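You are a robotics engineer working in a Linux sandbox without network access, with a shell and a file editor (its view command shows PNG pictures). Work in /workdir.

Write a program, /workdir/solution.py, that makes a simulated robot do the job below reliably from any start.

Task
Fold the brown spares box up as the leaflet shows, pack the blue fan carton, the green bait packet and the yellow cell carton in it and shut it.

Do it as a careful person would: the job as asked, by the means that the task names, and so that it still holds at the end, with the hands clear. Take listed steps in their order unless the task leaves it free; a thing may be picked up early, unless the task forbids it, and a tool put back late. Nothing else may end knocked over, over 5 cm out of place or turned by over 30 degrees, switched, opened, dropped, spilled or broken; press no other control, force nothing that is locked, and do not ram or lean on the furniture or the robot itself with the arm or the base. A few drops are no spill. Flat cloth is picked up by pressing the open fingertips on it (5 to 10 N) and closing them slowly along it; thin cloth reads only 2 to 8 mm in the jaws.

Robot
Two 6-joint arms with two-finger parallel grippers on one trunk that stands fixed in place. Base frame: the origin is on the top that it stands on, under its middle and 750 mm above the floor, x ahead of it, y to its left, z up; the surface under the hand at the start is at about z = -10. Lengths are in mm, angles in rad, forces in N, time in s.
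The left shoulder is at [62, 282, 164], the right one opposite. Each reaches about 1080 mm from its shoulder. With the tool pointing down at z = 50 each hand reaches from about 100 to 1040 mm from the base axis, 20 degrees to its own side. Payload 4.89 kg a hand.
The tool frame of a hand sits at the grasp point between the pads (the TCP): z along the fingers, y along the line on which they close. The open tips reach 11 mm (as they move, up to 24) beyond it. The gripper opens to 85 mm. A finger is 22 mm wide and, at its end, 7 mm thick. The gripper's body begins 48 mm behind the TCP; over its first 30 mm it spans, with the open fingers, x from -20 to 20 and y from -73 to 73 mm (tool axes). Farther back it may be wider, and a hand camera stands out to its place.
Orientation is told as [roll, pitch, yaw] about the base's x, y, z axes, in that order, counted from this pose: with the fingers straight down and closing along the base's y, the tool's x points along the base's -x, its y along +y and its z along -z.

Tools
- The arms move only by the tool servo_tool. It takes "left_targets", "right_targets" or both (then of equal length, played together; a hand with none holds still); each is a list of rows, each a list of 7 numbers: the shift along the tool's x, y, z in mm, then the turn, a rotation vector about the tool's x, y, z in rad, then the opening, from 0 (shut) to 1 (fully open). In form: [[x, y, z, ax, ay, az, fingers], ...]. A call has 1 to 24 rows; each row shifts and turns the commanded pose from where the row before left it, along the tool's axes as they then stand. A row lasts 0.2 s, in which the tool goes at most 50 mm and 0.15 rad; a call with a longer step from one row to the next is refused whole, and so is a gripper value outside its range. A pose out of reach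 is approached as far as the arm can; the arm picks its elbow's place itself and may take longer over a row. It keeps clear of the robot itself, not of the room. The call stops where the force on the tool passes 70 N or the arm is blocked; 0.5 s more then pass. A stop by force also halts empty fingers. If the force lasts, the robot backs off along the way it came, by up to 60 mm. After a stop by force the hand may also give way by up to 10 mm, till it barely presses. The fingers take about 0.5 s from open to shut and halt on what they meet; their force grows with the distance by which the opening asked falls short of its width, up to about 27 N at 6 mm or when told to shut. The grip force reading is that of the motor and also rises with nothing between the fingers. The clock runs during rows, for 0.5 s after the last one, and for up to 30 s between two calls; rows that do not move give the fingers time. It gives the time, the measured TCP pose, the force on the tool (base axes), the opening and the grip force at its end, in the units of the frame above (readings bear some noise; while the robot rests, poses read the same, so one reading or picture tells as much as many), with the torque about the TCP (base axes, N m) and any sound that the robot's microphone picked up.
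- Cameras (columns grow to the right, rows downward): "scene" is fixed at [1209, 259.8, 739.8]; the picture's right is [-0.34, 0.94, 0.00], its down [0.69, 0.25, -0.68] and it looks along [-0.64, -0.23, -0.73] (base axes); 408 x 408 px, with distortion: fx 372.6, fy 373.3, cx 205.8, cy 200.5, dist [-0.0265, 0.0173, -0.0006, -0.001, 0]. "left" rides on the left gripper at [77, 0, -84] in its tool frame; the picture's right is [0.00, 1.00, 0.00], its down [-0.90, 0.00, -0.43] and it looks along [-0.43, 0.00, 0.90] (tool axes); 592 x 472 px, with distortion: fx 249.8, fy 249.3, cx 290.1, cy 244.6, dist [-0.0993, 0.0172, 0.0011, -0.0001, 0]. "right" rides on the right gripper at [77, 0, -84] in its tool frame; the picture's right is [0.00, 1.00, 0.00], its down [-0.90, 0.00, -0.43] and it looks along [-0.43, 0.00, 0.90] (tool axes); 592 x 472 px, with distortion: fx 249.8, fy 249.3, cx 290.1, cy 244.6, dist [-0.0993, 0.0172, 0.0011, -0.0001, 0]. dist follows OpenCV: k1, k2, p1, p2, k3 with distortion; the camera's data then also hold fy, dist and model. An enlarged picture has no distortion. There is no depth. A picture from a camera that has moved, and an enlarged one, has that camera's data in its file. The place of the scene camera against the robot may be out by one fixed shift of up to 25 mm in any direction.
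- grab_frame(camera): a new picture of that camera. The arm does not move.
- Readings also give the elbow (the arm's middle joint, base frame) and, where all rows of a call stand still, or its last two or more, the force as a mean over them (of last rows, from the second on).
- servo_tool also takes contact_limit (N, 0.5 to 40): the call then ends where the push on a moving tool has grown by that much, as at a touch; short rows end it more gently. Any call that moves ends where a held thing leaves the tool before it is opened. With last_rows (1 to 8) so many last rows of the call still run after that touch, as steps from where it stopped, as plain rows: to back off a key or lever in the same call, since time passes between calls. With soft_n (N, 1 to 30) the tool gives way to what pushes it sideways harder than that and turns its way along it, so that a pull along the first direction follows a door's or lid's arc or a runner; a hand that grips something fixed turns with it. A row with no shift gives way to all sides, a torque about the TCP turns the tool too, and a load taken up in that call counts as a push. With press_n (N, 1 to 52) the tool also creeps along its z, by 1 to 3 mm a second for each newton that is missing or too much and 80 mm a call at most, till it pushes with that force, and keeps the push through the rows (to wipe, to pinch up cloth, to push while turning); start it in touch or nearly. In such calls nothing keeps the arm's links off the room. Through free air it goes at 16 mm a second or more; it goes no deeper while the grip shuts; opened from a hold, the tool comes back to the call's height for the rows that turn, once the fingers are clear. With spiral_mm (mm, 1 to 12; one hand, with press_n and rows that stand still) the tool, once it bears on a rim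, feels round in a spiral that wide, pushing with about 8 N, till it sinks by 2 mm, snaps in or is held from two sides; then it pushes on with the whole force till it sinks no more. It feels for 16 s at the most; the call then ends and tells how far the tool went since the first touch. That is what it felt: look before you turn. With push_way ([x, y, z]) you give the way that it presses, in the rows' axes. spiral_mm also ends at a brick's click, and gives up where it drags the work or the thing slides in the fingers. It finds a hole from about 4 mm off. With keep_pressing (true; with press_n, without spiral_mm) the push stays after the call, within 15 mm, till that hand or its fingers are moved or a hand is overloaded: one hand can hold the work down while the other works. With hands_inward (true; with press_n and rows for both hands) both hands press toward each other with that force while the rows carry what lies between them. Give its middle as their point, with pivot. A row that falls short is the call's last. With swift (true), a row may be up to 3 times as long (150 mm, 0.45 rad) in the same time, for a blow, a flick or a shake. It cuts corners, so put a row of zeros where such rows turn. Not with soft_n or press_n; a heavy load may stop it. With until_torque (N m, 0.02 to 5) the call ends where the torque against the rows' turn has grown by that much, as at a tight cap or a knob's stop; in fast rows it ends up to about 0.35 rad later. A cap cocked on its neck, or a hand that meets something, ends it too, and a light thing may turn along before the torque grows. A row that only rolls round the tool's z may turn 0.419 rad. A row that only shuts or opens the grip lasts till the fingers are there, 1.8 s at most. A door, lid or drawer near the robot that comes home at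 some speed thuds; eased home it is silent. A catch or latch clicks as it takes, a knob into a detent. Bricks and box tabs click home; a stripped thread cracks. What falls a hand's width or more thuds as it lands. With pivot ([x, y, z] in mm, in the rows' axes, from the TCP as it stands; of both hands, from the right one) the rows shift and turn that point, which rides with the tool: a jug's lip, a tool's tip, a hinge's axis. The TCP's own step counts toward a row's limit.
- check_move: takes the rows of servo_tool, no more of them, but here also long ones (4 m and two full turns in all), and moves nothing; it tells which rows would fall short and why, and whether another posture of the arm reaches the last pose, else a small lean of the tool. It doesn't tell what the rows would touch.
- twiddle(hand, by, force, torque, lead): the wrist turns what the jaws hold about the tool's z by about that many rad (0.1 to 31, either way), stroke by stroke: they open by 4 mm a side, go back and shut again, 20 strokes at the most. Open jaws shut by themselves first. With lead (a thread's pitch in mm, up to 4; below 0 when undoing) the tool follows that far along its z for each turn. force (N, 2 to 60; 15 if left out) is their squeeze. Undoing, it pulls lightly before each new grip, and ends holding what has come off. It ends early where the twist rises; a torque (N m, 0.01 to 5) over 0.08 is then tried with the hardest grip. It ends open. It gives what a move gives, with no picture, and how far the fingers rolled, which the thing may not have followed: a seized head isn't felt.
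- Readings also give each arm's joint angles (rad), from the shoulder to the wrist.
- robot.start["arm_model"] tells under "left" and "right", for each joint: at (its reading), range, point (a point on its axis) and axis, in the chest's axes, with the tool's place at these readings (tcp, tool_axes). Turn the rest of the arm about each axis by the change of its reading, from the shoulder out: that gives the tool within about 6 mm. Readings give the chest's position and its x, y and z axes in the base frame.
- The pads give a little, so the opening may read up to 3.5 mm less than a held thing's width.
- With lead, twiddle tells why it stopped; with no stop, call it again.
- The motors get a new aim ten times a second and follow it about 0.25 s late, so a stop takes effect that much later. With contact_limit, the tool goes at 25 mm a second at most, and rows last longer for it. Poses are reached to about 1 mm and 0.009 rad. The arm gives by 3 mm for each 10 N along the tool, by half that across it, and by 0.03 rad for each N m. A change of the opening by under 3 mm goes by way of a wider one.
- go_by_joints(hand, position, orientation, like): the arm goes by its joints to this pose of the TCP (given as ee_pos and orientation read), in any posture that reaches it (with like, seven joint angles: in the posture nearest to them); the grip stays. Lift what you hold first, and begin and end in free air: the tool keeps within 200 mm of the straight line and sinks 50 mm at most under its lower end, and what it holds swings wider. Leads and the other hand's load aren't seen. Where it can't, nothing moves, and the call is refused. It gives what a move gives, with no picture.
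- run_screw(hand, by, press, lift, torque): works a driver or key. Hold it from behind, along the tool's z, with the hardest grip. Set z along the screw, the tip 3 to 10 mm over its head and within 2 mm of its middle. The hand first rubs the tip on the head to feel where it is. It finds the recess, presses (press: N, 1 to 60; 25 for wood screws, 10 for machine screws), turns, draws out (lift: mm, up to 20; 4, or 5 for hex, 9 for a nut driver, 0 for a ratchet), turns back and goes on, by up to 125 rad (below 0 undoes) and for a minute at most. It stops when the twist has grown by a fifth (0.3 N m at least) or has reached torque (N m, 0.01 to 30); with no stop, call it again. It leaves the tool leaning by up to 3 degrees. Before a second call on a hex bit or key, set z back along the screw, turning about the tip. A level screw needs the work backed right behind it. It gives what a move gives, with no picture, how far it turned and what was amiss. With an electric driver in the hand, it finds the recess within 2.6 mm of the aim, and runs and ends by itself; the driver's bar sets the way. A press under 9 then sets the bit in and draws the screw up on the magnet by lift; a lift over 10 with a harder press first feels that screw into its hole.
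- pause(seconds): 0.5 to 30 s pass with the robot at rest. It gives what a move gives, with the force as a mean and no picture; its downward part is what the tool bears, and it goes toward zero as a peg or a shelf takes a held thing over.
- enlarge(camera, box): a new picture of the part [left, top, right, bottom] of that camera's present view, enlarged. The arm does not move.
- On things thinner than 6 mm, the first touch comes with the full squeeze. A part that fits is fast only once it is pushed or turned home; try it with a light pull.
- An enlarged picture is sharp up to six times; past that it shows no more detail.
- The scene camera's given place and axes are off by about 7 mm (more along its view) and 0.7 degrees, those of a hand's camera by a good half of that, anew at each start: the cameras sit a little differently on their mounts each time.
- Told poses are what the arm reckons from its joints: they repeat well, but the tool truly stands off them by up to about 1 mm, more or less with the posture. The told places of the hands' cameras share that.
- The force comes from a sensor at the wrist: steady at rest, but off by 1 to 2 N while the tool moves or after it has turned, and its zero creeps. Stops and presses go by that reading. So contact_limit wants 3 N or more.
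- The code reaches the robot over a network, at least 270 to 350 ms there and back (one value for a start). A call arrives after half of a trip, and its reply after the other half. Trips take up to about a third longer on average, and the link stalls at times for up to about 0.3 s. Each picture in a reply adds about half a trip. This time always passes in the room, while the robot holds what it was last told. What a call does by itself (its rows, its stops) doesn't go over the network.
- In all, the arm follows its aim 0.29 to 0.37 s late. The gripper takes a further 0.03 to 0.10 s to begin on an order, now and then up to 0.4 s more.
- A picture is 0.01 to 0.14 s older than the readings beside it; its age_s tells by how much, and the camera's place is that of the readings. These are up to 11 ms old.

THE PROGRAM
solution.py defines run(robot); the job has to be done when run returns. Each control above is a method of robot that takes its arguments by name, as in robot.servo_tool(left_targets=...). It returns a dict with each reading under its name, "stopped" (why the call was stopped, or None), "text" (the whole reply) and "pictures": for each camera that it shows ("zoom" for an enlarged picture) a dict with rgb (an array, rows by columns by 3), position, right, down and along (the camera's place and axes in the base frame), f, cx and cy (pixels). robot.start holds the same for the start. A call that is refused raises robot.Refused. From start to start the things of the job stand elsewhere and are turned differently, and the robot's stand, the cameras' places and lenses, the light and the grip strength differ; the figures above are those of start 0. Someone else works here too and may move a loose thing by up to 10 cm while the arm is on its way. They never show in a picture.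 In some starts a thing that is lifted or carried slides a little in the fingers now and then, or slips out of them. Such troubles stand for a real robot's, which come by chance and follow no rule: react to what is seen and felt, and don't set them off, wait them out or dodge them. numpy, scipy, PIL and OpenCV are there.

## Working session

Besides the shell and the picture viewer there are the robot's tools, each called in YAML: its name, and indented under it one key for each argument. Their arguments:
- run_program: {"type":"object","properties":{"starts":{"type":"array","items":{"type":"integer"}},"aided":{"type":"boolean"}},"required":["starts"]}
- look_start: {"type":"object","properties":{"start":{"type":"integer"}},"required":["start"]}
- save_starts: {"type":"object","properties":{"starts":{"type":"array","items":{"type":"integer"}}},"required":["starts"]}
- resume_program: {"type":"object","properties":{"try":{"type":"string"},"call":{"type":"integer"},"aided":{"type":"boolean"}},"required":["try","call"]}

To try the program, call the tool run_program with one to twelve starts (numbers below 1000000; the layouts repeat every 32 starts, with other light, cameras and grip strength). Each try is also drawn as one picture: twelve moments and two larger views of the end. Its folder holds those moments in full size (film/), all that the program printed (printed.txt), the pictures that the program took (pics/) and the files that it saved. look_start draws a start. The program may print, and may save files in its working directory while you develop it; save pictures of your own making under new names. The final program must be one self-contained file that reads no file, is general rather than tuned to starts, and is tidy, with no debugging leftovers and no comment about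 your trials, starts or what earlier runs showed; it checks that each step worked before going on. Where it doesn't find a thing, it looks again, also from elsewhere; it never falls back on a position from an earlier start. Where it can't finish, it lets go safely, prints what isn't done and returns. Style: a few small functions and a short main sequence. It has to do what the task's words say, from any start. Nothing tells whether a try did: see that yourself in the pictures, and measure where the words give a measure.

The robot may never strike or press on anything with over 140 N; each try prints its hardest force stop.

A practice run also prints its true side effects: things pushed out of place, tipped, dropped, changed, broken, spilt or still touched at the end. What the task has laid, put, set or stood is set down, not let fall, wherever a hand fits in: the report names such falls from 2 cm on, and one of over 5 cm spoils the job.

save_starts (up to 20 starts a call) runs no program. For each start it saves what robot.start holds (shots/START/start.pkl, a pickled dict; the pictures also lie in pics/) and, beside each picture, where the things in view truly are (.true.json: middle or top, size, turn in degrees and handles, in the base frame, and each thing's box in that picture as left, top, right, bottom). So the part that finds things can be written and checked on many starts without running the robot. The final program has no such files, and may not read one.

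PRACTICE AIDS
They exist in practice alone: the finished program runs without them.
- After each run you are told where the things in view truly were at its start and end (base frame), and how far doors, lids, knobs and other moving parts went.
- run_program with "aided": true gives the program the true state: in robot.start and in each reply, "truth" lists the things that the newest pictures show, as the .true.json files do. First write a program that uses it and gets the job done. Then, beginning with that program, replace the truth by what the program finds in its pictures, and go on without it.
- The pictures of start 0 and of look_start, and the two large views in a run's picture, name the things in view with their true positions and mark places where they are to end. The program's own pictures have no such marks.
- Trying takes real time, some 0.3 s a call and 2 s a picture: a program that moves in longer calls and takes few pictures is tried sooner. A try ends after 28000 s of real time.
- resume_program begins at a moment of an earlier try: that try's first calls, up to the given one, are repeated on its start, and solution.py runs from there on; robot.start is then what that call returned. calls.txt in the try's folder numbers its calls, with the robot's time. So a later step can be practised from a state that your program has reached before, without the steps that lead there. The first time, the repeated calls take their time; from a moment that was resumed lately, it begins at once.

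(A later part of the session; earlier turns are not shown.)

```bash
cd /workdir && cat src/b_eye.py
```

```text
def blank_panels():
    """Each panel's parent and its outline on the flat blank, from one end of its crease to the other."""
    def mirrored(*half):
        return [*half, *[(-x, y) for x, y in half[::-1]]]
    panels = {
        'front wall': ('base', mirrored((82.5, -61.6), (82.5, -106.6))),
        'wall top': ('front wall', mirrored((79, -106.6), (79, -113.4))),
        'inner wall': ('wall top', mirrored((79, -113.4), (76, -155), (61, -155), (60, -158), (29, -158), (28, -155))),
        'back wall': ('base', mirrored((82.5, 61.6), (82.5, 106.5))),
        'lid': ('back wall', mirrored((77, 106.5), (77, 219.8))),
        'flap': ('lid', mirrored((72, 219.8), (60, 256)))}
    for s, side in SIDES.items():
        for name, parent, outline in (
                ('side', 'base', [(81.5, -58.3), (126.5, -58.3), (126.5, 58.3), (81.5, 58.3)]),
                ('front ear', side + ' side', [(84, -58.3), (84, -116.3), (114.5, -116.3), (124.5, -96), (124.5, -58.3)]),
                ('back ear', side + ' side', [(84, 58.3), (84, 110.3), (114.5, 110.3), (124.5, 90), (124.5, 58.3)]),
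                ('wing', 'lid', [(77, 112), (89, 116.5), (104, 134.5), (114, 152.5), (114, 199), (77, 212)])):
            panels[f'{side} {name}'] = (parent, [(s * x, y) for x, y in outline])
    return {name: (parent, np.c_[outline, np.full(len(outline), CARD)]) for name, (parent, outline) in panels.items()}


def strokes(outline):
    """Cuts an outline into short pieces: an array of pieces by two ends by xyz."""
    ends = [np.linspace(a, b, 1 + int(np.linalg.norm(b - a) / 5)) for a, b in zip(outline, outline[1:])]
    return np.concatenate([np.stack([e[:-1], e[1:]], 1) for e in ends])


def crease_under(point):
    for name, (_, flat) in PANELS.items():
        if np.linalg.norm(flat[[0, -1]] - point, axis=1).sum() < np.linalg.norm(flat[0] - flat[-1]) + 0.1:
            return name


SIDES = {1: 'right', -1: 'left'}
CARD = 3.0
STAND = 190
PANELS = blank_panels()
CREASES = {name: [crease_under(piece.mean(0)) for piece in strokes(flat)] for name, (_, flat) in PANELS.items()}


def lineage(name):
    return [name, *lineage(PANELS[name][0])] if name != 'base' else []


def folded(points, name, angles):
    """Where points of a flat panel come to lie when the creases are bent by these angles."""
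    for link in lineage(name):
        flat = PANELS[link][1]
        crease = (flat[0] - flat[-1]) / np.linalg.norm(flat[0] - flat[-1])
        angle = angles.get(link, 0) * np.sign(np.cross(crease, flat[1] - flat[0])[2])
        points = (points - flat[0]) @ Rotation.from_rotvec(-angle * crease, degrees=True).as_matrix() + flat[0]
    return points


def visible_pieces(names, angles, eye):
    """The cut edges and bent creases of these panels, as far as no panel hides them from the eye."""
    pieces = np.concatenate([folded(strokes(PANELS[name][1]), name, angles)[[not c or angles.get(c, 0) > 45 for c in CREASES[name]]]
                             for name in names])
    for name, (_, flat) in PANELS.items():
        outline = folded(flat, name, angles)
        axes = np.linalg.svd(outline - outline[0])[2]
        corners, start, ends = ((p - outline[0]) @ axes.T for p in (outline, eye, pieces.mean(1)))
        crossing = start + (ends - start) * start[2] / (start[2] - ends[:, 2:] + 1e-9)
        sides = np.cross(np.roll(corners, -1, 0) - corners, crossing[:, None] - corners)[..., 2]
        pieces = pieces[~((ends[:, 2] * np.sign(start[2]) < -2) & ((sides >= 0).all(1) | (sides <= 0).all(1)))]
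    return pieces


class View:
    """A hand camera's picture laid out on the table around the camera, at one cell per mm."""
    REACH = 450

    def __init__(self, picture, mount):
        self.told_axes = np.array([picture[key] for key in ('right', 'down', 'along')])
        self.told_eye = np.array(picture['position']) - [0, 0, TABLE]
        self.mount = mount
        x, y = np.mgrid[-self.REACH:self.REACH, -self.REACH:self.REACH]
        rays = np.dstack([x, y, np.full(x.shape, -self.told_eye[2])]) @ self.told_axes.T
        u, v = (rays[..., i] / np.maximum(rays[..., 2], 1) for i in (0, 1))
        (k1, k2, p1, p2, k3), r = picture['dist'], u * u + v * v
        bulge = 1 + k1 * r + k2 * r ** 2 + k3 * r ** 3
        column = picture['cx'] + picture['f'] * (u * bulge + 2 * p1 * u * v + p2 * (r + 2 * u * u))
        row = picture['cy'] + picture['fy'] * (v * bulge + 2 * p2 * u * v + p1 * (r + 2 * v * v))
        column[r > 2.5] = -9
        self.rgb = cv2.remap(np.asarray(picture['rgb'], np.uint8), np.dstack([column, row]).astype('f4'), None, cv2.INTER_LINEAR)
        self.edges = self.edge_field() * cv2.erode(self.rgb.any(2).astype('u1'), np.ones((21, 21)))
        self.smooth = gaussian_filter(self.edges, 1.5)

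    def edge_field(self):
        """Edges of brightness and of colour, as complex numbers at twice the edge's angle and at most 1 long."""
        red, green, blue = cv2.split(np.log(self.rgb.astype('f4') + 10))
        channels = cv2.merge([green, 3 * (red - green), 1.5 * (green - blue)])
        detail = cv2.GaussianBlur(channels, (0, 0), 1) - cv2.GaussianBlur(channels, (0, 0), 5)
        across, along = np.gradient(detail, axis=(0, 1))
        field = ((along - 1j * across) ** 2).sum(2)
        return field / (abs(field) + gaussian_filter(abs(field), 4) + 0.008 ** 2)

    def cells(self, points, place):
        """Where points of a frame that lies at place show in the view."""
        rays = np.concatenate([placed(points[..., :2], place), points[..., 2:]], -1) - self.told_eye
        slant = Rotation.from_rotvec(self.mount[3:], degrees=True).as_matrix()
        rays = (rays @ self.told_axes.T - self.mount[:3]) @ slant @ self.told_axes
        return self.REACH - rays[..., :2] * self.told_eye[2] / rays[..., 2:]

    def response(self, pieces, place, offsets=(0,)):
        """How well an edge runs along each piece at these offsets from it, the offset cells and the pieces' normals."""
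        ends = self.cells(pieces, place)
        way = np.exp(1j * np.angle((ends[:, 1] - ends[:, 0]) @ [1, 1j]))
        normals = np.c_[-way.imag, way.real]
        cells = ends.mean(1) + np.multiply.outer(offsets, normals)
        return (map_coordinates(self.smooth, cells.T, order=1).T / way ** 2).real, cells, normals

    def match(self, pieces, place):
        """The mean edge strength under those pieces that are in the picture."""
        strength = self.response(pieces, place)[0]
        return strength.sum() / (np.count_nonzero(strength) + 8)

    def eye(self, place):
        return np.r_[turned(self.told_eye[:2] - place[:2], -place[2]), self.told_eye[2]]

    def bend(self, name, angles, place):
        """The angle at which the corrugated edge of a raised panel shows best; 1 if it does not show."""
        def clarity(angle):
            points = folded(strokes(PANELS[name][1]), name, {**angles, name: angle}).mean(1)
            cells = self.cells(points[cut & (points[:, 2] > 20)], place)
            return np.percentile(map_coordinates(grain, cells.T, order=1), 30) if len(cells) > 3 else 0
        cut, green = np.equal(CREASES[name], None), np.log(self.rgb[..., 1] + 10.0)
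        grain = gaussian_filter(abs(gaussian_filter(green, 0.8) - gaussian_filter(green, 2)), 2)
        best = max(range(-41, 111, 2), key=clarity)
        return best if clarity(best) > 0.015 else 1

    def locate(self, pieces, guess):
        return fit(lambda place: [(self, pieces, place)], guess, [20, 20, 5])

    def search(self, pieces, near, span, swing):
        """The place within span mm and swing degrees of near at which most of the pieces lie on edges."""
        coarse, steps = np.pad(gaussian_filter(self.edges, 3)[::4, ::4], 200), span // 4
        best = (-np.inf, None)
        for yaw in near[2] + np.arange(-swing, swing, 1.5):
            _, cells, normals = self.response(pieces, np.r_[near[:2], yaw])
            score = -sum((coarse[i - steps:i + steps, j - steps:j + steps] / complex(*normal) ** 2).real
                         for (i, j), normal in zip((cells[0] / 4 + 200.5).astype(int), normals))
            shift = 4 * (np.array(np.unravel_index(score.argmax(), score.shape)) - steps)
            best = max(best, (score.max(), (*(near[:2] + shift), yaw)))
        return np.array(best[1])

    def patches(self, low, high):
        """The outlines of the larger patches between two HSV colours, beyond the robot's stand."""
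        mask = cv2.inRange(cv2.cvtColor(cv2.GaussianBlur(self.rgb, (0, 0), 0.8), cv2.COLOR_RGB2HSV), low, high)
        mask[:max(0, int(self.REACH + STAND - self.told_eye[0]))] = 0
        mask = cv2.morphologyEx(cv2.morphologyEx(mask, cv2.MORPH_OPEN, np.ones((3, 3))), cv2.MORPH_CLOSE, np.ones((7, 7)))
        hulls = map(cv2.convexHull, cv2.findContours(mask, cv2.RETR_EXTERNAL, cv2.CHAIN_APPROX_NONE)[0])
        return [hull[:, 0, ::-1] for hull in hulls if cv2.contourArea(hull) > 800]

    def spot(self, item, floor):
        """The place at which the item, lying at this height, fits a patch of its colour, or None."""
        corners = np.array([(x, y, z) for x in (-0.5, 0.5) for y in (-0.5, 0.5) for z in (0, 1)]) * item.size + [0, 0, floor]
        ways = np.array([cos(np.arange(0, 360, 10)), sin(np.arange(0, 360, 10))])

        def misses(place, outline):
            margins = (self.cells(corners, place) @ ways).max(0) - (outline @ ways).max(0)
            return margins - 0.7 * margins.mean()
        fits = [least_squares(misses, [*(outline.mean(0) - self.REACH + self.told_eye[:2]), yaw], args=[outline], max_nfev=15)
                for outline in self.patches(*item.colours) for yaw in range(0, 180, 30)]
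        best = min(fits, key=lambda result: result.cost, default=None)
        return best.x if best and np.sqrt(np.mean(best.fun ** 2)) < 3 else None


def fit(model, guess, doubt, widths=(8, 5, 3, 3)):
    """Adjusts the guess till the model's pieces lie on edges. Gives it and the mean edge strength under them.

    model(values) gives (view, pieces, place) for each view; doubt is how far each value may be off.
    """
    values = guess = np.array(guess, float)
    for width in widths:
        offsets, matches = np.arange(-width, width + 0.1, 0.25), []
        for view, pieces, place in model(values):
            strength, cells, normals = view.response(pieces, place, offsets)
            pick = (strength * (1 - 0.5 * (offsets[:, None] / width) ** 2)).argmax(0), np.arange(len(pieces))
            matches.append((cells[pick], normals * strength[pick].clip(0)[:, None]))

        def misses(values):
            across = [((view.cells(pieces.mean(1), place) - cells) * normals).sum(1)
                      for (view, pieces, place), (cells, normals) in zip(model(values), matches)]
            return np.concatenate([*across, (values - guess) / doubt])
        values = least_squares(misses, values, loss='soft_l1', f_scale=0.5, x_scale=doubt, max_nfev=8).x
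    return values, min(view.match(pieces, place) for view, pieces, place in model(values))
```

```bash
cd /workdir && sed -n 1,420p src/c_job.py
```

```text
Item = namedtuple('Item', 'name size colours spot')
ITEMS = (Item('blue fan carton', (54, 54, 18), ((98, 90, 35), (120, 255, 255)), (-33, -16)),
         Item('green bait packet', (40, 56, 17), ((42, 60, 35), (85, 255, 255)), (28, 27)),
         Item('yellow cell carton', (38, 46, 20), ((19, 145, 50), (32, 255, 255)), (37, -20)))
BOARD = 12
WORK_YAW = -20
BLANK_CORNERS = np.concatenate([flat[:, :2] for _, flat in PANELS.values()])
STANDBY = {'left': (560, 400, 250), 'right': (480, -100, 340)}
UPRIGHT = to(lean_x=0, lean_y=0)
FRONT_GRIP = to(UPRIGHT, x=0, y=-58.3, z=19, spin=180)


def hover(rig, hand, x, y, z, azimuth, tilt=25):
    """Brings the open hand over a point of the table; at a tilt of 25 its camera looks straight down."""
    lean_x, lean_y = turned((-tilt, 0), azimuth)
    out, height = rig.aim[hand][0], max(rig.aim[hand][2], 70)
    rise = max(z - height, 0)
    with rig.frame(0, 0, 0):
        # The hand draws back as it rises, for the arm reaches less far up there.
        rig.move(hand, to(z=height), to(x=min(out, max(out - 0.6 * rise, 560)), z=height + rise),
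                 to(x=x, y=y, spin=azimuth, lean_x=lean_x, lean_y=lean_y, gap=85), to(z=z))


def stand_by(rig, hand):
    """Takes the hand to a place from which its way to the box is clear of the leaflet."""
    hover(rig, hand, *STANDBY[hand], 180, 0)


def make_room(rig):
    hover(rig, 'right', 380, -400, 340, 180, 0)


def picture(rig, hand):
    return View(rig.robot.grab_frame(camera=hand)['pictures'][hand], rig.mounts[hand])


def view_from(rig, hand, *where):
    hover(rig, hand, *where)
    return picture(rig, hand)


def survey(rig, hand):
    """Views the flat blank from three sides, which tells both where it lies and how the camera sits on the hand."""
    mount, flat = rig.mounts[hand], visible_pieces(PANELS, {}, np.array([0, 0, 300]))

    def model(values):
        mount[:] = values[3:]
        return [(view, flat, values[:3]) for view in views]
    for x, y in tries('the flat box is not found', ((720, 30), (740, 0), (670, 60))):
        mount[:] = 0
        views = [view_from(rig, hand, x, y, *pose) for pose in ((270, 60, 25), (150, 180, 0), (180, 290, 25))]
        guess = np.r_[views[0].search(flat, np.array([x, y, 0]), 180, 180), mount]
        values, match = fit(model, guess, [20, 20, 5, 4, 4, 8, 0.6, 0.6, 0.6], (14, 10, 6, 4, 3, 3))
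        if match > 0.15:
            rig.place = values[:3]
            return


def view_box(rig, hand, x, y, z):
    """A view straight down on this point of the box, as far as the arm reaches."""
    azimuth = WORK_YAW + (270 if hand == 'left' else 90)
    x, y = placed((x, y), rig.place) - turned((85, 0), azimuth)
    return view_from(rig, hand, min(x, 755), y, z, azimuth)


def steady_pieces(rig, view):
    """The edges in view of those panels that lie flat or stand square."""
    steady = [name for name in PANELS if all(rig.angles.get(link, 0) in (0, 90) for link in lineage(name))]
    return visible_pieces(steady, rig.angles, view.eye(rig.place))


def look(rig, hand='left', y=0):
    """Finds the box anew, wherever it has been pushed. Gives the view."""
    for x, z in tries('the box is not found again', ((0, 180), (-50, 220), (-20, 160))):
        view = view_box(rig, hand, x, y, z)
        pieces = steady_pieces(rig, view)
        guesses = rig.place, view.search(pieces, rig.place, 120, 24)
        place, match = max((view.locate(pieces, guess) for guess in guesses), key=lambda found: found[1])
        if match > 0.15:
            rig.place = place
            return view


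def crease(rig, name, least, fold, hand='left', y=0):
    """Folds a panel of the held box till it is seen to stay bent by at least so many degrees."""
    attempts = tries(f'the {name} does not stay folded')
    while rig.angles.get(name, 0) < least:
        next(attempts)
        rig.angles[name] = least - 1
        fold()
        view = view_box(rig, hand, 0, y, 180)
        if name != 'flap':
            rig.place = view.locate(steady_pieces(rig, view), rig.place)[0]
        rig.angles[name] = min(view.bend(name, rig.angles, rig.place), least + 11)


def press(rig, hand, depth):
    """Bears on the card under the shut fingers; the arm yields outward, so the aim is drawn in."""
    pose = rig.local(rig.aim[hand])
    out = turned(rig.aim[hand][:2] - ARM_FOOT[hand], -rig.place[2])
    x, y = (pose['x'], pose['y']) - 0.2 * depth * out / np.linalg.norm(out)
    touch = CARD + 11 * sin(np.hypot(pose['lean_x'], pose['lean_y']))
    rig.move(hand, to(z=touch + 8))
    rig.move(hand, to(z=touch), to(x=x, y=y, z=touch - depth), step=4, rest=1)


def hold(rig, hand, x, y, azimuth, lean):
    """Pins the card to the table, with the wrist leaning out of the other hand's way."""
    rig.move(hand, to(x=x, y=y, z=110, spin=azimuth, lean_x=lean * cos(azimuth), lean_y=lean * sin(azimuth), gap=0))
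    press(rig, hand, 24)


def pinch(rig, hand, grip):
    rig.move(hand, to(grip, z=110, gap=45), grip)
    rig.move(hand, to(gap=24), to(gap=13), to(gap=0), rest=3)
    if not 1.5 < rig.pose(hand)['gap'] < 13:
        raise Unfinished('the wall is not between the fingers')


def let_go(rig, hand):
    rig.move(hand, to(gap=13), to(gap=24), to(gap=40), rest=3)
    rig.move(hand, to(z=110))


def slide(rig, hand, grip, *places):
    """Slides the box through these places by the wall that the hand has pinched."""
    for place in places:
        rig.place = np.array(place, float)
        rig.move(hand, grip, step=15)


def berth(rig, yaw):
    """Where the blank, at this yaw, is in reach of both hands and clear of the things and the leaflet."""
    out = (yaw - WORK_YAW) % 180 + WORK_YAW
    x = np.clip(rig.clear_from - turned(BLANK_CORNERS, yaw)[:, 0].min(), 730, min(785 + out, 840))
    return np.array([x, 65 + 69 * abs(cos(yaw)), yaw])


def drag_to_berth(rig):
    for _ in tries('the flat box does not slide', range(6)):
        goal = berth(rig, rig.place[2])
        x, y = 1.15 * (goal - rig.place)[:2]
        if np.hypot(x, y) < 17:
            return
        with rig.subframe(0, 20, -rig.place[2]):
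            rig.move('left', to(x=0, y=0, z=80, spin=0, lean_x=-10, lean_y=0, gap=0))
            press(rig, 'left', 8)
            rig.move('left', to(x=0.6 * max(x, 0), y=0.3 * y), to(x=x, y=y), step=10, rest=1)
        rig.place = goal
        look(rig)


def lift_edge(rig, hand, length, spin, bite=5.5, rise=1, top=45):
    """In a frame with y on the crease and x along the panel: pushes on the free edge and swings it up.

    Gives the x at which the finger's side would be over the crease, as felt at the edge.
    """
    rig.move(hand, to(UPRIGHT, x=length + 20, y=0, z=75, spin=spin, gap=0), to(z=8))
    rig.move(hand, to(z=-2), to(x=length + 7.5, z=-4), step=3, rest=1)
    felt, reach = rig.pose(hand)['x'] - length, length - bite
    rig.move(hand, *[to(x=felt + reach * cos(a), z=rise * reach * sin(a) - 1) for a in np.arange(-170 / length, top, 150 / length)])
    return felt


def fold_over(rig, hinge, length, bite, way, seconds):
    """Lifts a panel by its edge and holds it bent past the angle at which it is to rest."""
    with rig.subframe(*hinge):
        felt = lift_edge(rig, 'left', length, 180 * (abs(wrap(rig.place[2] - 110)) > 90), bite)
        rig.move('left', *[to(x=felt + x, z=z) for x, z in way], step=5, rest=1)
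        rig.wait(seconds)
        rig.move('left', to(x=felt + max(way[-1][0], -10), z=length - 5), to(x=felt + 10, z=length), to(x=felt + 30, z=80), step=8)


def fold_side(rig, s, y):
    way = (22, 36), (0, 36), (-14, 35), (-27, 29), (-35, 17)
    for end in ('front', 'back'):
        rig.angles.setdefault(f'{SIDES[s]} {end} ear', -25)
    crease(rig, f'{SIDES[s]} side', 78, lambda: fold_over(rig, (81.5 * s, y, 90 - 90 * s), 45, 5.5, way, 8))


def turn_ear(rig, hand, s, end, angle, lean):
    """Sweeps the ear at this side and end of the box inward by the angle."""
    def beside(a):
        off = 1.5 + 11 * abs(sin(a)) + 9 * abs(cos(a))
        return to(x=s * (82 - 36 * sin(a) + off * cos(a)), y=end * (58.3 + 36 * cos(a) + off * sin(a)))
    rig.move(hand, to(x=124 * s, y=48 * end, z=70, spin=90 * end, lean_x=lean[0] * s, lean_y=lean[1], gap=0), to(z=7 + abs(lean[1]) / 5))
    rig.move(hand, *map(beside, np.linspace(-20, angle, 9)), step=8)
    rig.wait(4)
    rig.move(hand, *map(beside, np.linspace(angle, 50, 5)), to(z=70), step=15)


def lay_out(rig):
    """bring the flat box within reach"""
    make_room(rig)
    rig.clear_from = max(find_item(rig, item)[0] for item in ITEMS) + 85
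    survey(rig, 'left')
    drag_to_berth(rig)
    stand_by(rig, 'left')
    survey(rig, 'right')


def fold_first_side(rig):
    """fold up the first side"""
    hover(rig, 'right', 600, -40, 200, 230, 0)
    out = (rig.place[2] - WORK_YAW) % 180 + WORK_YAW
    s, azimuth = round(cos(out - rig.place[2])), (250 if out < 40 else max(215, out + 100)) - rig.place[2]
    hold(rig, 'right', 42 * cos(azimuth), 42 * sin(azimuth), azimuth, 25)
    look(rig)
    fold_side(rig, s, -10 * sin(azimuth))


def turn_blank(rig):
    """turn the box by that side"""
    make_room(rig)
    s = max(SIDES, key=lambda s: rig.angles.get(f'{SIDES[s]} side', 0))
    for _ in tries('the box does not follow the hand'):
        look(rig)
        turn = wrap(rig.place[2] - WORK_YAW)
        if abs(turn) < 5 and np.linalg.norm((berth(rig, WORK_YAW) - rig.place)[:2]) < 12:
            return
        grip = to(UPRIGHT, x=81.5 * s, y=0, z=14, spin=90 if abs(wrap(WORK_YAW + turn / 2 - 75)) < 90 else 270)
        pinch(rig, 'left', grip)
        slide(rig, 'left', grip, *[berth(rig, WORK_YAW + a) for a in np.linspace(turn, 0, 7)])
        let_go(rig, 'left')


def fold_second_side(rig):
    """fold up the second side and turn in the back ears"""
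    stand_by(rig, 'right')
    hold(rig, 'right', 0, -42, 270, 25)
    look(rig)
    for s in SIDES:
        fold_side(rig, s, 10)
    for s, side in SIDES.items():
        crease(rig, f'{side} back ear', 48, lambda: turn_ear(rig, 'left', s, 1, 110, (0, 22)))


def roll_front_over(rig):
    """A first lift sets the crease of the wall's top; then the finger gets under the edge and rolls the wall over the ears."""
    way = (90, 2), (85, 14), (78, 26), (68, 34), (57, 39), (45, 42), (30, 53), (15, 59), (0, 62), (-15, 61), (-26, 57), (-31, 50), (-31, 43)
    with rig.subframe(0, -61.6, -90):
        felt = lift_edge(rig, 'right', 93.4, 0, rise=0.88, top=40)
        rig.move('right', to(x=felt + 88, z=28), to(x=felt + 98, z=13), to(z=2), step=6)
        rig.move('right', *[to(x=felt + x, z=z) for x, z in way], step=4, rest=2)


def jaws(outer, inner, z, lean=0):
    """The waypoint with the fingertips at these two y, the inner one at this height."""
    gap = (inner - outer) / cos(lean)
    return to(y=(outer + inner) / 2, z=z - gap / 2 * sin(lean), lean_y=-lean, gap=gap)


def squeeze_front(rig):
    """Straddles the wall and squeezes the inner wall against it, rising so that the tabs do not jam on the floor."""
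    for waypoint in (to(spin=180), jaws(-56, -38, 43), jaws(-84, -37, 43), jaws(-84, -37, 43, 14), jaws(-63, -30, 43, 16),
                     jaws(-63, -30, 34, 10), jaws(-63, -31, 26, 4), jaws(-63, -36, 20)):
        rig.move('right', waypoint, step=3)
    for _ in tries('the inner wall does not close', range(5)):
        rig.move('right', jaws(-63, -41, 15), jaws(-63, -45, 16), jaws(-63, -49, 17), to(y=-58.3, z=18, gap=0), to(z=22), step=1.5, rest=5)
        if 5 < rig.pose('right')['gap'] < 11.5:
            return
        rig.move('right', to(gap=24), to(gap=30), rest=3)


def lock_front(rig):
    """Strokes the squeezed wall down with an eased grip, so that the tabs click into their slots, then presses on its top."""
    rig.move('right', to(z=18, gap=6.5), rest=2)
    rig.move('right', to(y=-62.7, z=-2), step=2, rest=2)
    rig.move('right', to(y=-59, z=8, gap=14), to(gap=24), to(y=-58.3, gap=30), rest=3)
    rig.move('right', to(z=60), to(z=58, gap=0), step=15, rest=3)
    rig.move('right', to(z=48), to(y=-60.7, z=36), step=3, rest=15)
    rig.move('right', to(y=-58.3, z=50), to(z=70), step=6)
    if not rig.clicks:
        raise Unfinished('the tabs of the front wall do not click home')


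def fold_front(rig):
    """turn in the front ears and lock the front wall over them"""
    rig.move('right', to(z=max(110, rig.aim['right'][2])), to(UPRIGHT, x=0, y=-120, z=130, spin=270))
    hold(rig, 'left', 0, 32, 90, 30)
    look(rig, 'right')
    for s, side in SIDES.items():
        crease(rig, f'{side} front ear', 70, lambda: turn_ear(rig, 'right', s, -1, 140, (-12, -4)), 'right')
    rig.angles['front wall'], rig.clicks = 45, 0
    roll_front_over(rig)
    squeeze_front(rig)
    lock_front(rig)
    rig.angles.update(dict.fromkeys(('left side', 'right side', 'front wall', 'wall top', 'inner wall'), 90))
    rig.move('left', to(z=110), to(y=130))


def square_back_ears(rig):
    """set the back ears square, clear of the back wall"""
    look(rig, 'right')
    pinch(rig, 'right', FRONT_GRIP)
    for s, side in SIDES.items():
        crease(rig, f'{side} back ear', 84, lambda: turn_ear(rig, 'left', s, 1, 158, (0, 22)))
    slide(rig, 'right', FRONT_GRIP, (730, 20, WORK_YAW))
    let_go(rig, 'right')


def fold_lid_edges(rig):
    """fold the lid's wings and flap"""
    look(rig, y=110)
    hold(rig, 'right', 0, 135, 270, 30)
    way = (18, 29), (0, 29), (-12, 28), (-24, 22), (-32, 14), (-36, 12)
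    for s, side in SIDES.items():
        crease(rig, f'{side} wing', 84, lambda: fold_over(rig, (77 * s, 178, 90 - 90 * s), 37, 6.5, way, 8), y=175)
    # The flap is bent less: its spring against the front wall is what keeps the lid shut.
    crease(rig, 'flap', 44, lambda: fold_over(rig, (0, 219.8, 90), 36.2, 6.5, ((18, 27), (0, 27), (-6, 27)), 0.5), y=290)
    rig.move('right', to(z=110))


def raise_back_wall(rig):
    """raise the back wall"""
    def corner(x, z):
        return to(x=x + 7.8, z=z - 7.8)
    look(rig, 'right')
    pinch(rig, 'right', FRONT_GRIP)
    slide(rig, 'right', FRONT_GRIP, (730, 130, WORK_YAW))
    look(rig)
    rig.angles['back wall'] = 47
    with rig.subframe(0, 61.6, 90):
        # The lid now reaches over the table's edge, so the finger gets under it.
        rig.move('left', to(corner(205, 70), y=0, spin=0, lean_x=45, lean_y=0, gap=0), corner(195, -22), corner(150, -22))
        idle = rig.force('left')
        for a in (0, 15, 30, 45, 60, 75, 90, 100):
            rig.move('left', corner(143 * cos(a), 143 * sin(a)), step=10)
            if np.linalg.norm(rig.force('left') - idle) > 12:
                raise Unfinished('the back wall is stuck')
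        rig.wait(8)
        rig.move('left', *[corner(143 * cos(a), 143 * sin(a)) for a in (80, 60, 40)], corner(200, 80), to(z=200), step=15)
    let_go(rig, 'right')


def find_item(rig, item):
    for where in tries(f'the {item.name} is not found', ((400, 0, 280, 30), (600, 60, 280, 60), (740, 120, 250, 250), (330, 100, 280, 90))):
        place = view_from(rig, 'left', *where).spot(item, BOARD)
        if place is not None:
            return place


def lower(rig, z):
    """Lowers the left hand to this height or till it touches. Gives the height reached."""
    rig.move('left', to(z=z), step=3, contact_limit=5)
    return rig.pose('left')['z']


def pick(rig, item, place, crosswise):
    """Lifts the item by its ends, or crosswise, once two looks agree on its place. Tells whether it is held."""
    width, period = item.size[not crosswise], 90 if item.size[0] == item.size[1] else 180
    for _ in tries(f'the {item.name} does not lie still', range(12)):
        view = view_from(rig, 'left', *place[:2], 70, (place[2] - 35) % period + 35 + 90 * crosswise, 0)
        before, place = place, view.spot(item, BOARD)
        if place is None:
            return False
        if np.linalg.norm((place - before)[:2]) < 2 and abs(wrap(place[2] - before[2], period)) < 4:
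            break
    with rig.frame(*place):
        rig.move('left', to(x=0, y=0, z=52, gap=width + 10), rest=2)
    floor = lower(rig, 0)
    better = view.spot(item, floor)
    with rig.frame(*(place if better is None else better)):
        rig.move('left', to(x=0, y=0, z=floor + 5))
    rig.move('left', to(gap=width - 10), rest=3)
    rig.move('left', to(z=60))
    return rig.pose('left')['gap'] > width - 6


def set_down(rig, x, y):
    """Sets the held item down here unless something is in the way. Tells whether the hand is empty."""
    rig.move('left', to(x=x, y=y, spin=90))
    asked = rig.aim['left'][6]
    if rig.pose('left')['gap'] < asked + 4:
        return True
    height = lower(rig, 3)
    if height < 19:
        rig.move('left', to(z=height + 0.5, gap=asked + 14), rest=4)
    rig.move('left', to(z=60), step=15)
    return height < 19


def pack_items(rig):
    """pack the three things"""
    make_room(rig)
    missed = 0
    for _ in tries('they do not all lie in the box', range(10)):
        view = look(rig, y=-70)
        seen = {item: view.spot(item, CARD) for item in ITEMS}
        astray = [item for item, place in seen.items()
                  if place is None or abs(turned((place - rig.place)[:2], -rig.place[2]) - item.spot).max() > 6.5]
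        if not astray:
            return
        item, crosswise = astray[0], missed % 3 == 2
        if pick(rig, item, find_item(rig, item) if seen[item] is None else seen[item], crosswise):
            # What cannot go straight to its spot is laid before the box and gripped anew.
            missed = 0
            if crosswise or not set_down(rig, *item.spot):
                set_down(rig, 0, -125)
        else:
            missed += 1


def shut_lid(rig):
    """shut the lid"""
    def low_finger(y, z, lean):
        return to(y=61.6 + y - 42.5 * cos(lean), z=z + 42.5 * sin(lean), lean_y=lean)

    def high_finger(y, z):
        return low_finger(y + 85 * cos(55), z - 85 * sin(55), 55)
    # The left hand's open jaws bear on the back wall and the lid; the right steadies the box, then guides the flap in.
    rig.move('left', to(high_finger(190, 220), x=0, spin=180, lean_x=0, gap=85), high_finger(190, 90))
    stand_by(rig, 'right')
    rig.move('right', to(x=0, y=-65, z=110, spin=270, lean_x=0, lean_y=-27, gap=0), to(z=53))
    rig.move('right', to(z=45), to(y=-67, z=36), step=4, rest=1)
    rig.move('left', high_finger(105, 85), high_finger(65, 110), high_finger(25, 120), high_finger(-15, 118),
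             low_finger(-1, 36, 55), low_finger(0, 28, 50), low_finger(1, 24, 46), step=6)
    rig.wait(8)
```

```bash
cd /workdir && sed -n 420,470p src/c_job.py; cat src/z_dbg.py; cat mk.py; cat sm.py
```

```text
    rig.wait(8)
    rig.move('right', to(z=50), step=4)
    rig.move('right', to(y=-100, z=60), to(y=-95, z=80, lean_y=-5))
    rig.move('right', to(y=-79, z=79), to(y=-73, z=68), to(y=-67, z=57), to(y=-62, z=50), to(z=43), step=3)
    for z, lean in ((18, 40), (16, 35), (16, 31), (16, 29)):
        rig.move('left', low_finger(1, z, lean), step=4)
    rig.move('right', to(z=50), to(y=-66, z=60), to(z=82), to(y=-53.5), to(z=42), step=4)
    rig.wait(8)
    rig.move('left', low_finger(10, 22, 25), step=3)
    rig.move('left', low_finger(60, 70, 45), to(z=180), step=10)
    rig.move('right', to(z=56), step=4)
    rig.wait(10)
    rig.angles.update({'back wall': 90, 'lid': 89, 'flap': 89})
    view = look(rig, 'right', -40)
    lid = max(range(60, 100, 2), key=lambda a: view.match(visible_pieces(['lid'], {**rig.angles, 'lid': a}, view.eye(rig.place)), rig.place))
    if lid < 83 or any(view.spot(item, CARD) is not None for item in ITEMS):
        raise Unfinished('the lid does not stay shut')


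def withdraw(rig):
    """Lets go of whatever the hands press or pinch and takes them up and away."""
    for hand in ARM_FOOT:
        with suppress(Unfinished):
            pose = rig.pose(hand)
            if 1.5 < pose['gap'] < 70:
                rig.move(hand, to(z=pose['z'] + 1, gap=pose['gap'] + 15), rest=4)
            rig.move(hand, to(z=max(pose['z'], 170)), step=15)
        with suppress(Unfinished):
            stand_by(rig, hand)


def attempt(rig, step):
    for _ in range(2):
        try:
            step(rig)
            return True
        except (Unfinished, rig.robot.Refused) as trouble:
            print(f'Could not {step.__doc__}: {trouble}.')
            withdraw(rig)
    return False


def run(robot):
    rig = Rig(robot)
    steps = [lay_out, fold_first_side, turn_blank, fold_second_side, fold_front, square_back_ears,
             fold_lid_edges, raise_back_wall, pack_items, shut_lid]
    while steps and attempt(rig, steps[0]):
        steps.pop(0)
    print('Not done: ' + '; '.join(step.__doc__ for step in steps) if steps else 'The box is folded, packed and shut.')


import pickle,sys,time as _t
np.set_printoptions(suppress=True,precision=1,linewidth=200)
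LOG=open('log.txt','w'); SHOTS=[]
def log(*a): print(*a,file=LOG,flush=True)
class Spy:
    def __init__(s,robot): s.r=robot; s.start=robot.start; s.Refused=robot.Refused; s.T={}; s.t=robot.start.get('time',0); s.n=0; s.take(robot.start)
    def take(s,r):
        s.t=r.get('time',s.t)
        for t in r.get('truth') or []: s.T[t['name'].replace('brown spares box','').strip()]=dict(t,time=s.t)
    def __getattr__(s,n):
        def f(**kw):
            r=getattr(s.r,n)(**kw); s.n+=1; s.take(r)
            if n in('servo_tool','pause'):
                odd=[l[:110] for l in r['text'].split('\n') if not l.startswith(('time','left_','right_','chest','left joints','right joints','stops so'))]
                if odd: log('  !',s.n,odd)
            return r
        return f
def short(n): return ''.join(w[0] for w in n.split())
LAST={}
def tplace(g):
    T=g.robot.T
    if '' not in T: return g.place
    if T['']['time']<T.get('inside',T[''])['time']: return np.r_[T['inside']['top'][:2]-turned((0,1.7),T['inside']['yaw']),T['inside']['yaw']]
    return np.array([*T['']['centre'][:2],T['']['yaw']])
def show(g,tag,h):
    T=g.robot.T; p=g.pose(h); A={short(n):round(t['now']) for n,t in T.items() if 'now' in t}
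    if '' in T: A['box']=(*map(int,tplace(g)),T['']['tilt'])
    for i in ITEMS:
        if i.name in T: A[i.name[:3]]=(*map(int,T[i.name]['centre']),int(T[i.name]['yaw']),T[i.name]['tilt'])
    ch={k:v for k,v in A.items() if k not in LAST or np.abs(np.subtract(v,LAST[k])).max()>1}; LAST.update(ch)
    log(f"{g.robot.n} {tag} {h[0]}({p['x']:.1f} {p['y']:.1f} {p['z']:.1f}) g{p['gap']:.0f} F{np.linalg.norm(g.force(h)):.0f}",*[f'{k}={v}'.replace(' ','') for k,v in ch.items()])
_move=Rig.move
def move(g,h,*a,**k):
    try: return _move(g,h,*a,**k)
    finally: show(g,sys._getframe(1).f_code.co_name,h)
Rig.move=move
_picture,_look,_survey,_fit,_bend,_spot,_attempt,_run=picture,look,survey,fit,View.bend,View.spot,attempt,run
G=None; Q=[]
def picture(rig,hand):
    p=rig.robot.grab_frame(camera=hand)['pictures'][hand]
    SHOTS.append((sys._getframe(2).f_code.co_name,dict(p,hand=hand,rgb=cv2.imencode('.png',np.asarray(p['rgb'],np.uint8))[1],n=rig.robot.n,mount=rig.mounts[hand].copy(),angles=dict(rig.angles),place=rig.place.copy()),dict(rig.robot.T),rig.robot.t))
    return View(p,rig.mounts[hand])
def fit(*a):
    r=_fit(*a); Q.append(round(r[1],2)); return r
def err(g):
    e=g.place-tplace(g); e[2]=wrap(e[2]); q=' '.join(map(str,Q)); Q.clear(); return f'{g.place} err {e} q {q}'
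def look(g,*a,**k):
    try: return _look(g,*a,**k)
    finally: log(g.robot.n,'LOOK',len(SHOTS)-1,err(g))
def survey(g,h):
    try: return _survey(g,h)
    finally: log(g.robot.n,'SURVEY',err(g),g.mounts[h])
def bend(v,name,*a):
    r=_bend(v,name,*a); log(G.robot.n,'BEND',name,r,'true',G.robot.T.get(name.replace('flap','lid flap').replace('wing','lid wing'),{}).get('now')); return r
def spot(v,item,floor):
    r=_spot(v,item,floor); t=G.robot.T.get(item.name)
    log(G.robot.n,'SPOT',item.name[:3],r,*(('err',r[:2]-t['centre'][:2],'box',turned(r[:2]-G.place[:2],-G.place[2])) if t and r is not None else ())); return r
View.bend,View.spot=bend,spot
def attempt(g,step):
    global G,FROM; G=g
    if FROM:
        if step.__name__!=FROM[0]: return True
        g.__dict__.update(pickle.loads(FROM[1])); FROM=None
    if step.__name__==UNTIL: return False
    log(g.robot.n,'STEP',step.__name__,round(g.robot.t),round(_t.time()-T0))
    pickle.dump({k:v for k,v in g.__dict__.items() if k not in('robot','state')},open(f'at_{step.__name__}.pkl','wb'))
    return _attempt(g,step)
def print(*a):
    import builtins; builtins.print(G.robot.n,*a) ; LOG.write(f'{G.robot.n} PRINT {a}\n')
def log(*a): LOG.write(' '.join(map(str,a))+'\n'); LOG.flush()
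def run(robot):
    global T0; T0=_t.time()
    try: _run(Spy(robot))
    finally: log('END',round(_t.time()-T0),LAST); pickle.dump(SHOTS,open('shots.pkl','wb'))
"""mk.py [final] | [until=STEP] [from=RUN:STEP]"""
import sys,py_compile,re
o=dict(a.split('=') if '=' in a else (a,1) for a in sys.argv[1:])
s=''.join(open(f'/workdir/src/{n}.py').read() for n in('a_rig','b_eye','c_job'))
if 'final' not in o:
    s+=open('/workdir/src/z_dbg.py').read()+f"UNTIL={o.get('until')!r}\nFROM=None\n"
    if 'from' in o:
        r,st=o['from'].split(':'); s+=f"FROM=({o.get('as',st)!r},{open(f'/workdir/runs/{r}/at_{st}.pkl','rb').read()!r})\n"
        print('resume call',re.search(r'(\d+) STEP '+st,open(f'/workdir/runs/{r}/log.txt').read())[1])
    if 'extra' in o: s+=open(o['extra']).read()
open('/workdir/solution.py','w').write(s); py_compile.compile('/workdir/solution.py',doraise=True); print('built',s.count('\n'))
"""sm.py RUN: summary of looks and bends"""
import sys,re,glob,numpy as np
for d in sorted(glob.glob(f'runs/{sys.argv[1]}*')):
    L=open(d+'/log.txt').read().split('\n'); o=[];b=[]
    for l in L:
        if ' LOOK ' in l or ' SURVEY ' in l:
            e=np.array(re.search(r'err \[(.*?)\]',l)[1].split(),float); q=list(map(float,l.split(' q ')[1].split('[')[0].split()))
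            if np.hypot(*e[:2])>3 or abs(e[2])>1.5 or max(q or [0])<.19 or len(q)>2: o.append(f'{l.split()[0]}:{e[0]:.0f},{e[1]:.0f},{e[2]:.0f}/{max(q or [0])*100:.0f}'+'*'*(len(q)//2-1))
        if ' BEND ' in l: w=l.split(); b.append(f"{w[-4][0]}{w[-3]}/{w[-1].split('.')[0]}".replace('/None',''))
    print(d[5:],'|',*o,'|',*b)
```

View /workdir/view/leaf.png

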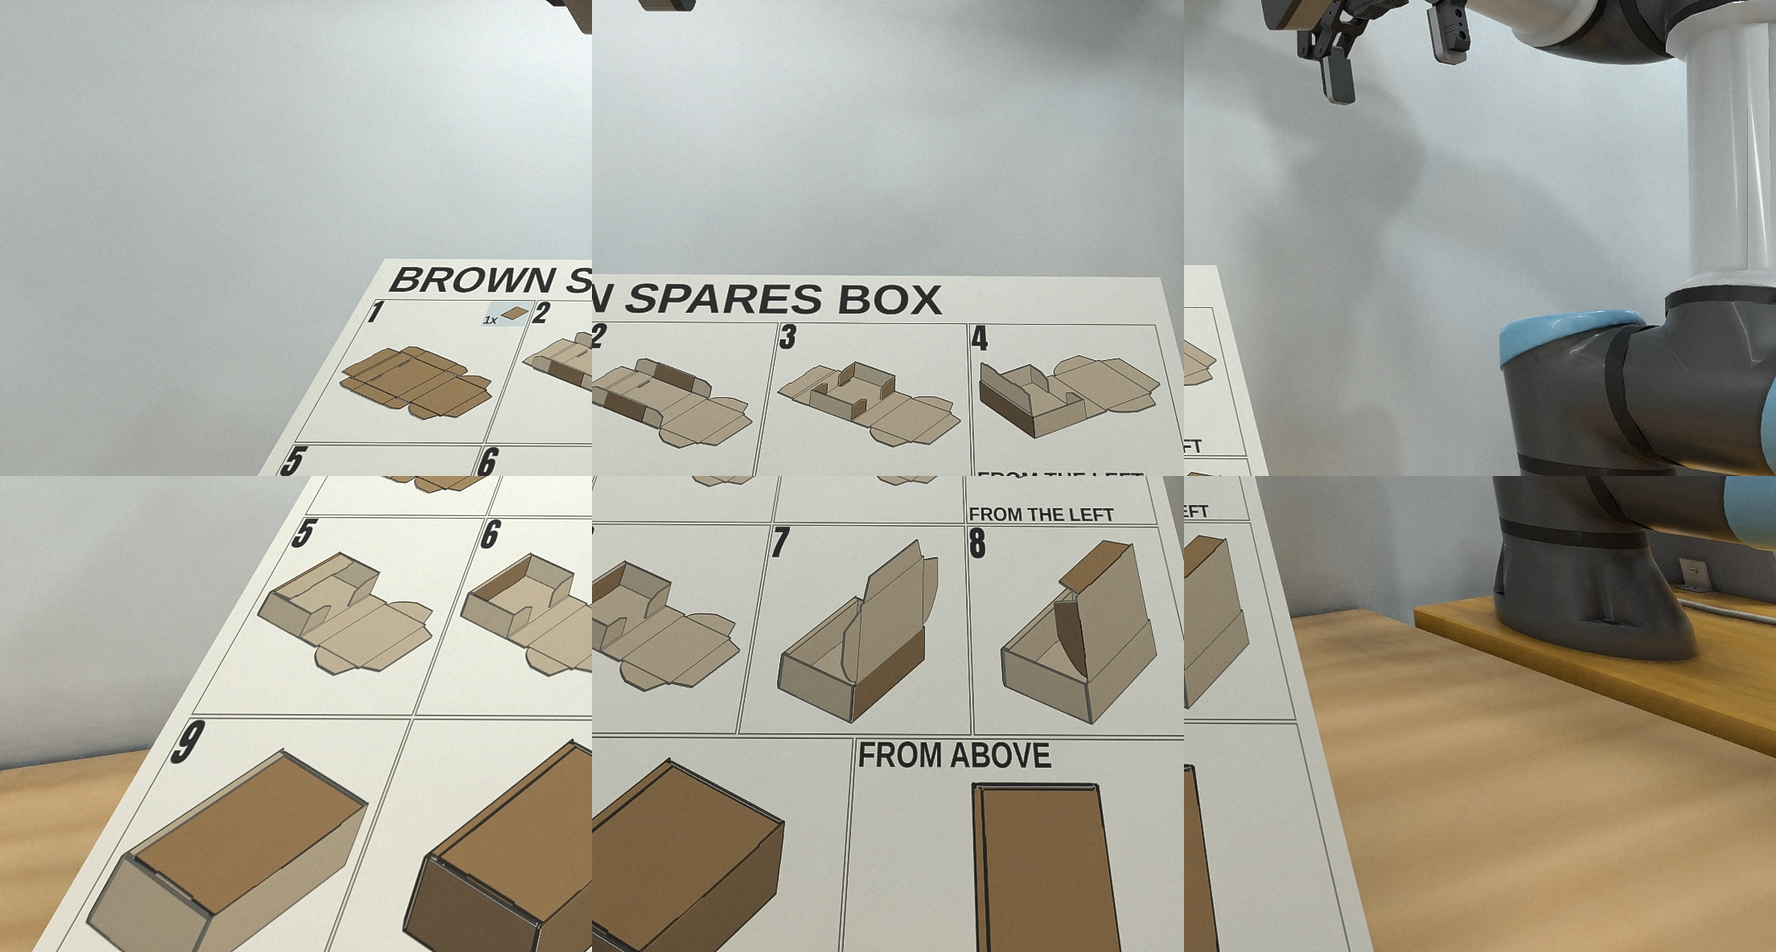

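```bash
cd /workdir; ls; ls tries | tail -20 2>/dev/null
```

```text
(ctx4, 02:00) FINAL-STYLE code: src/a_rig.py b_eye.py c_job.py (+z_dbg.py wrappers). python mk.py [final] [until=STEP] [from=RUN:STEP] builds solution.py. old/v49 = last aided experiment. full run ~18 min real.
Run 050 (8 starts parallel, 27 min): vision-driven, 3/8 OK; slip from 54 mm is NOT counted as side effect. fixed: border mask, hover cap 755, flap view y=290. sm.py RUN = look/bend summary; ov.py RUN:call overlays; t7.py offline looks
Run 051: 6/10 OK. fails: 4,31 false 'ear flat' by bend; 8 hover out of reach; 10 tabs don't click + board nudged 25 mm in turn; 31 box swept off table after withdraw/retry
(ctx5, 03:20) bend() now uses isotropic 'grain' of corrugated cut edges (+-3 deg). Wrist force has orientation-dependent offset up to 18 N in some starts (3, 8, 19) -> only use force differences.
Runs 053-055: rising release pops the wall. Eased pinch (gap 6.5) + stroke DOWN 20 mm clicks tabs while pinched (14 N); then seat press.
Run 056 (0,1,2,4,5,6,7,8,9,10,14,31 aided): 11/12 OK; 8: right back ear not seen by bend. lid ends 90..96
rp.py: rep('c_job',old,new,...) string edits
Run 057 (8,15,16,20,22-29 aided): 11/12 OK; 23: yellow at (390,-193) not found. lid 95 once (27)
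__pycache__
data.py
ed.py
eye.py
lib0.py
lib1.py
mk.py
old
ov.py
pics
rp.py
runs
sheet.py
shots
sm.py
solution.py
src
st1.py
st2.py
start0
t1.py
t10.py
t2.py
t3.py
t4.py
t5.py
t6.py
t7.py
t8.pkl
t8.py
t9.py
tab.py
view
vis.py
x.py
x_base.pyls: cannot access 'tries': No such file or directory
```

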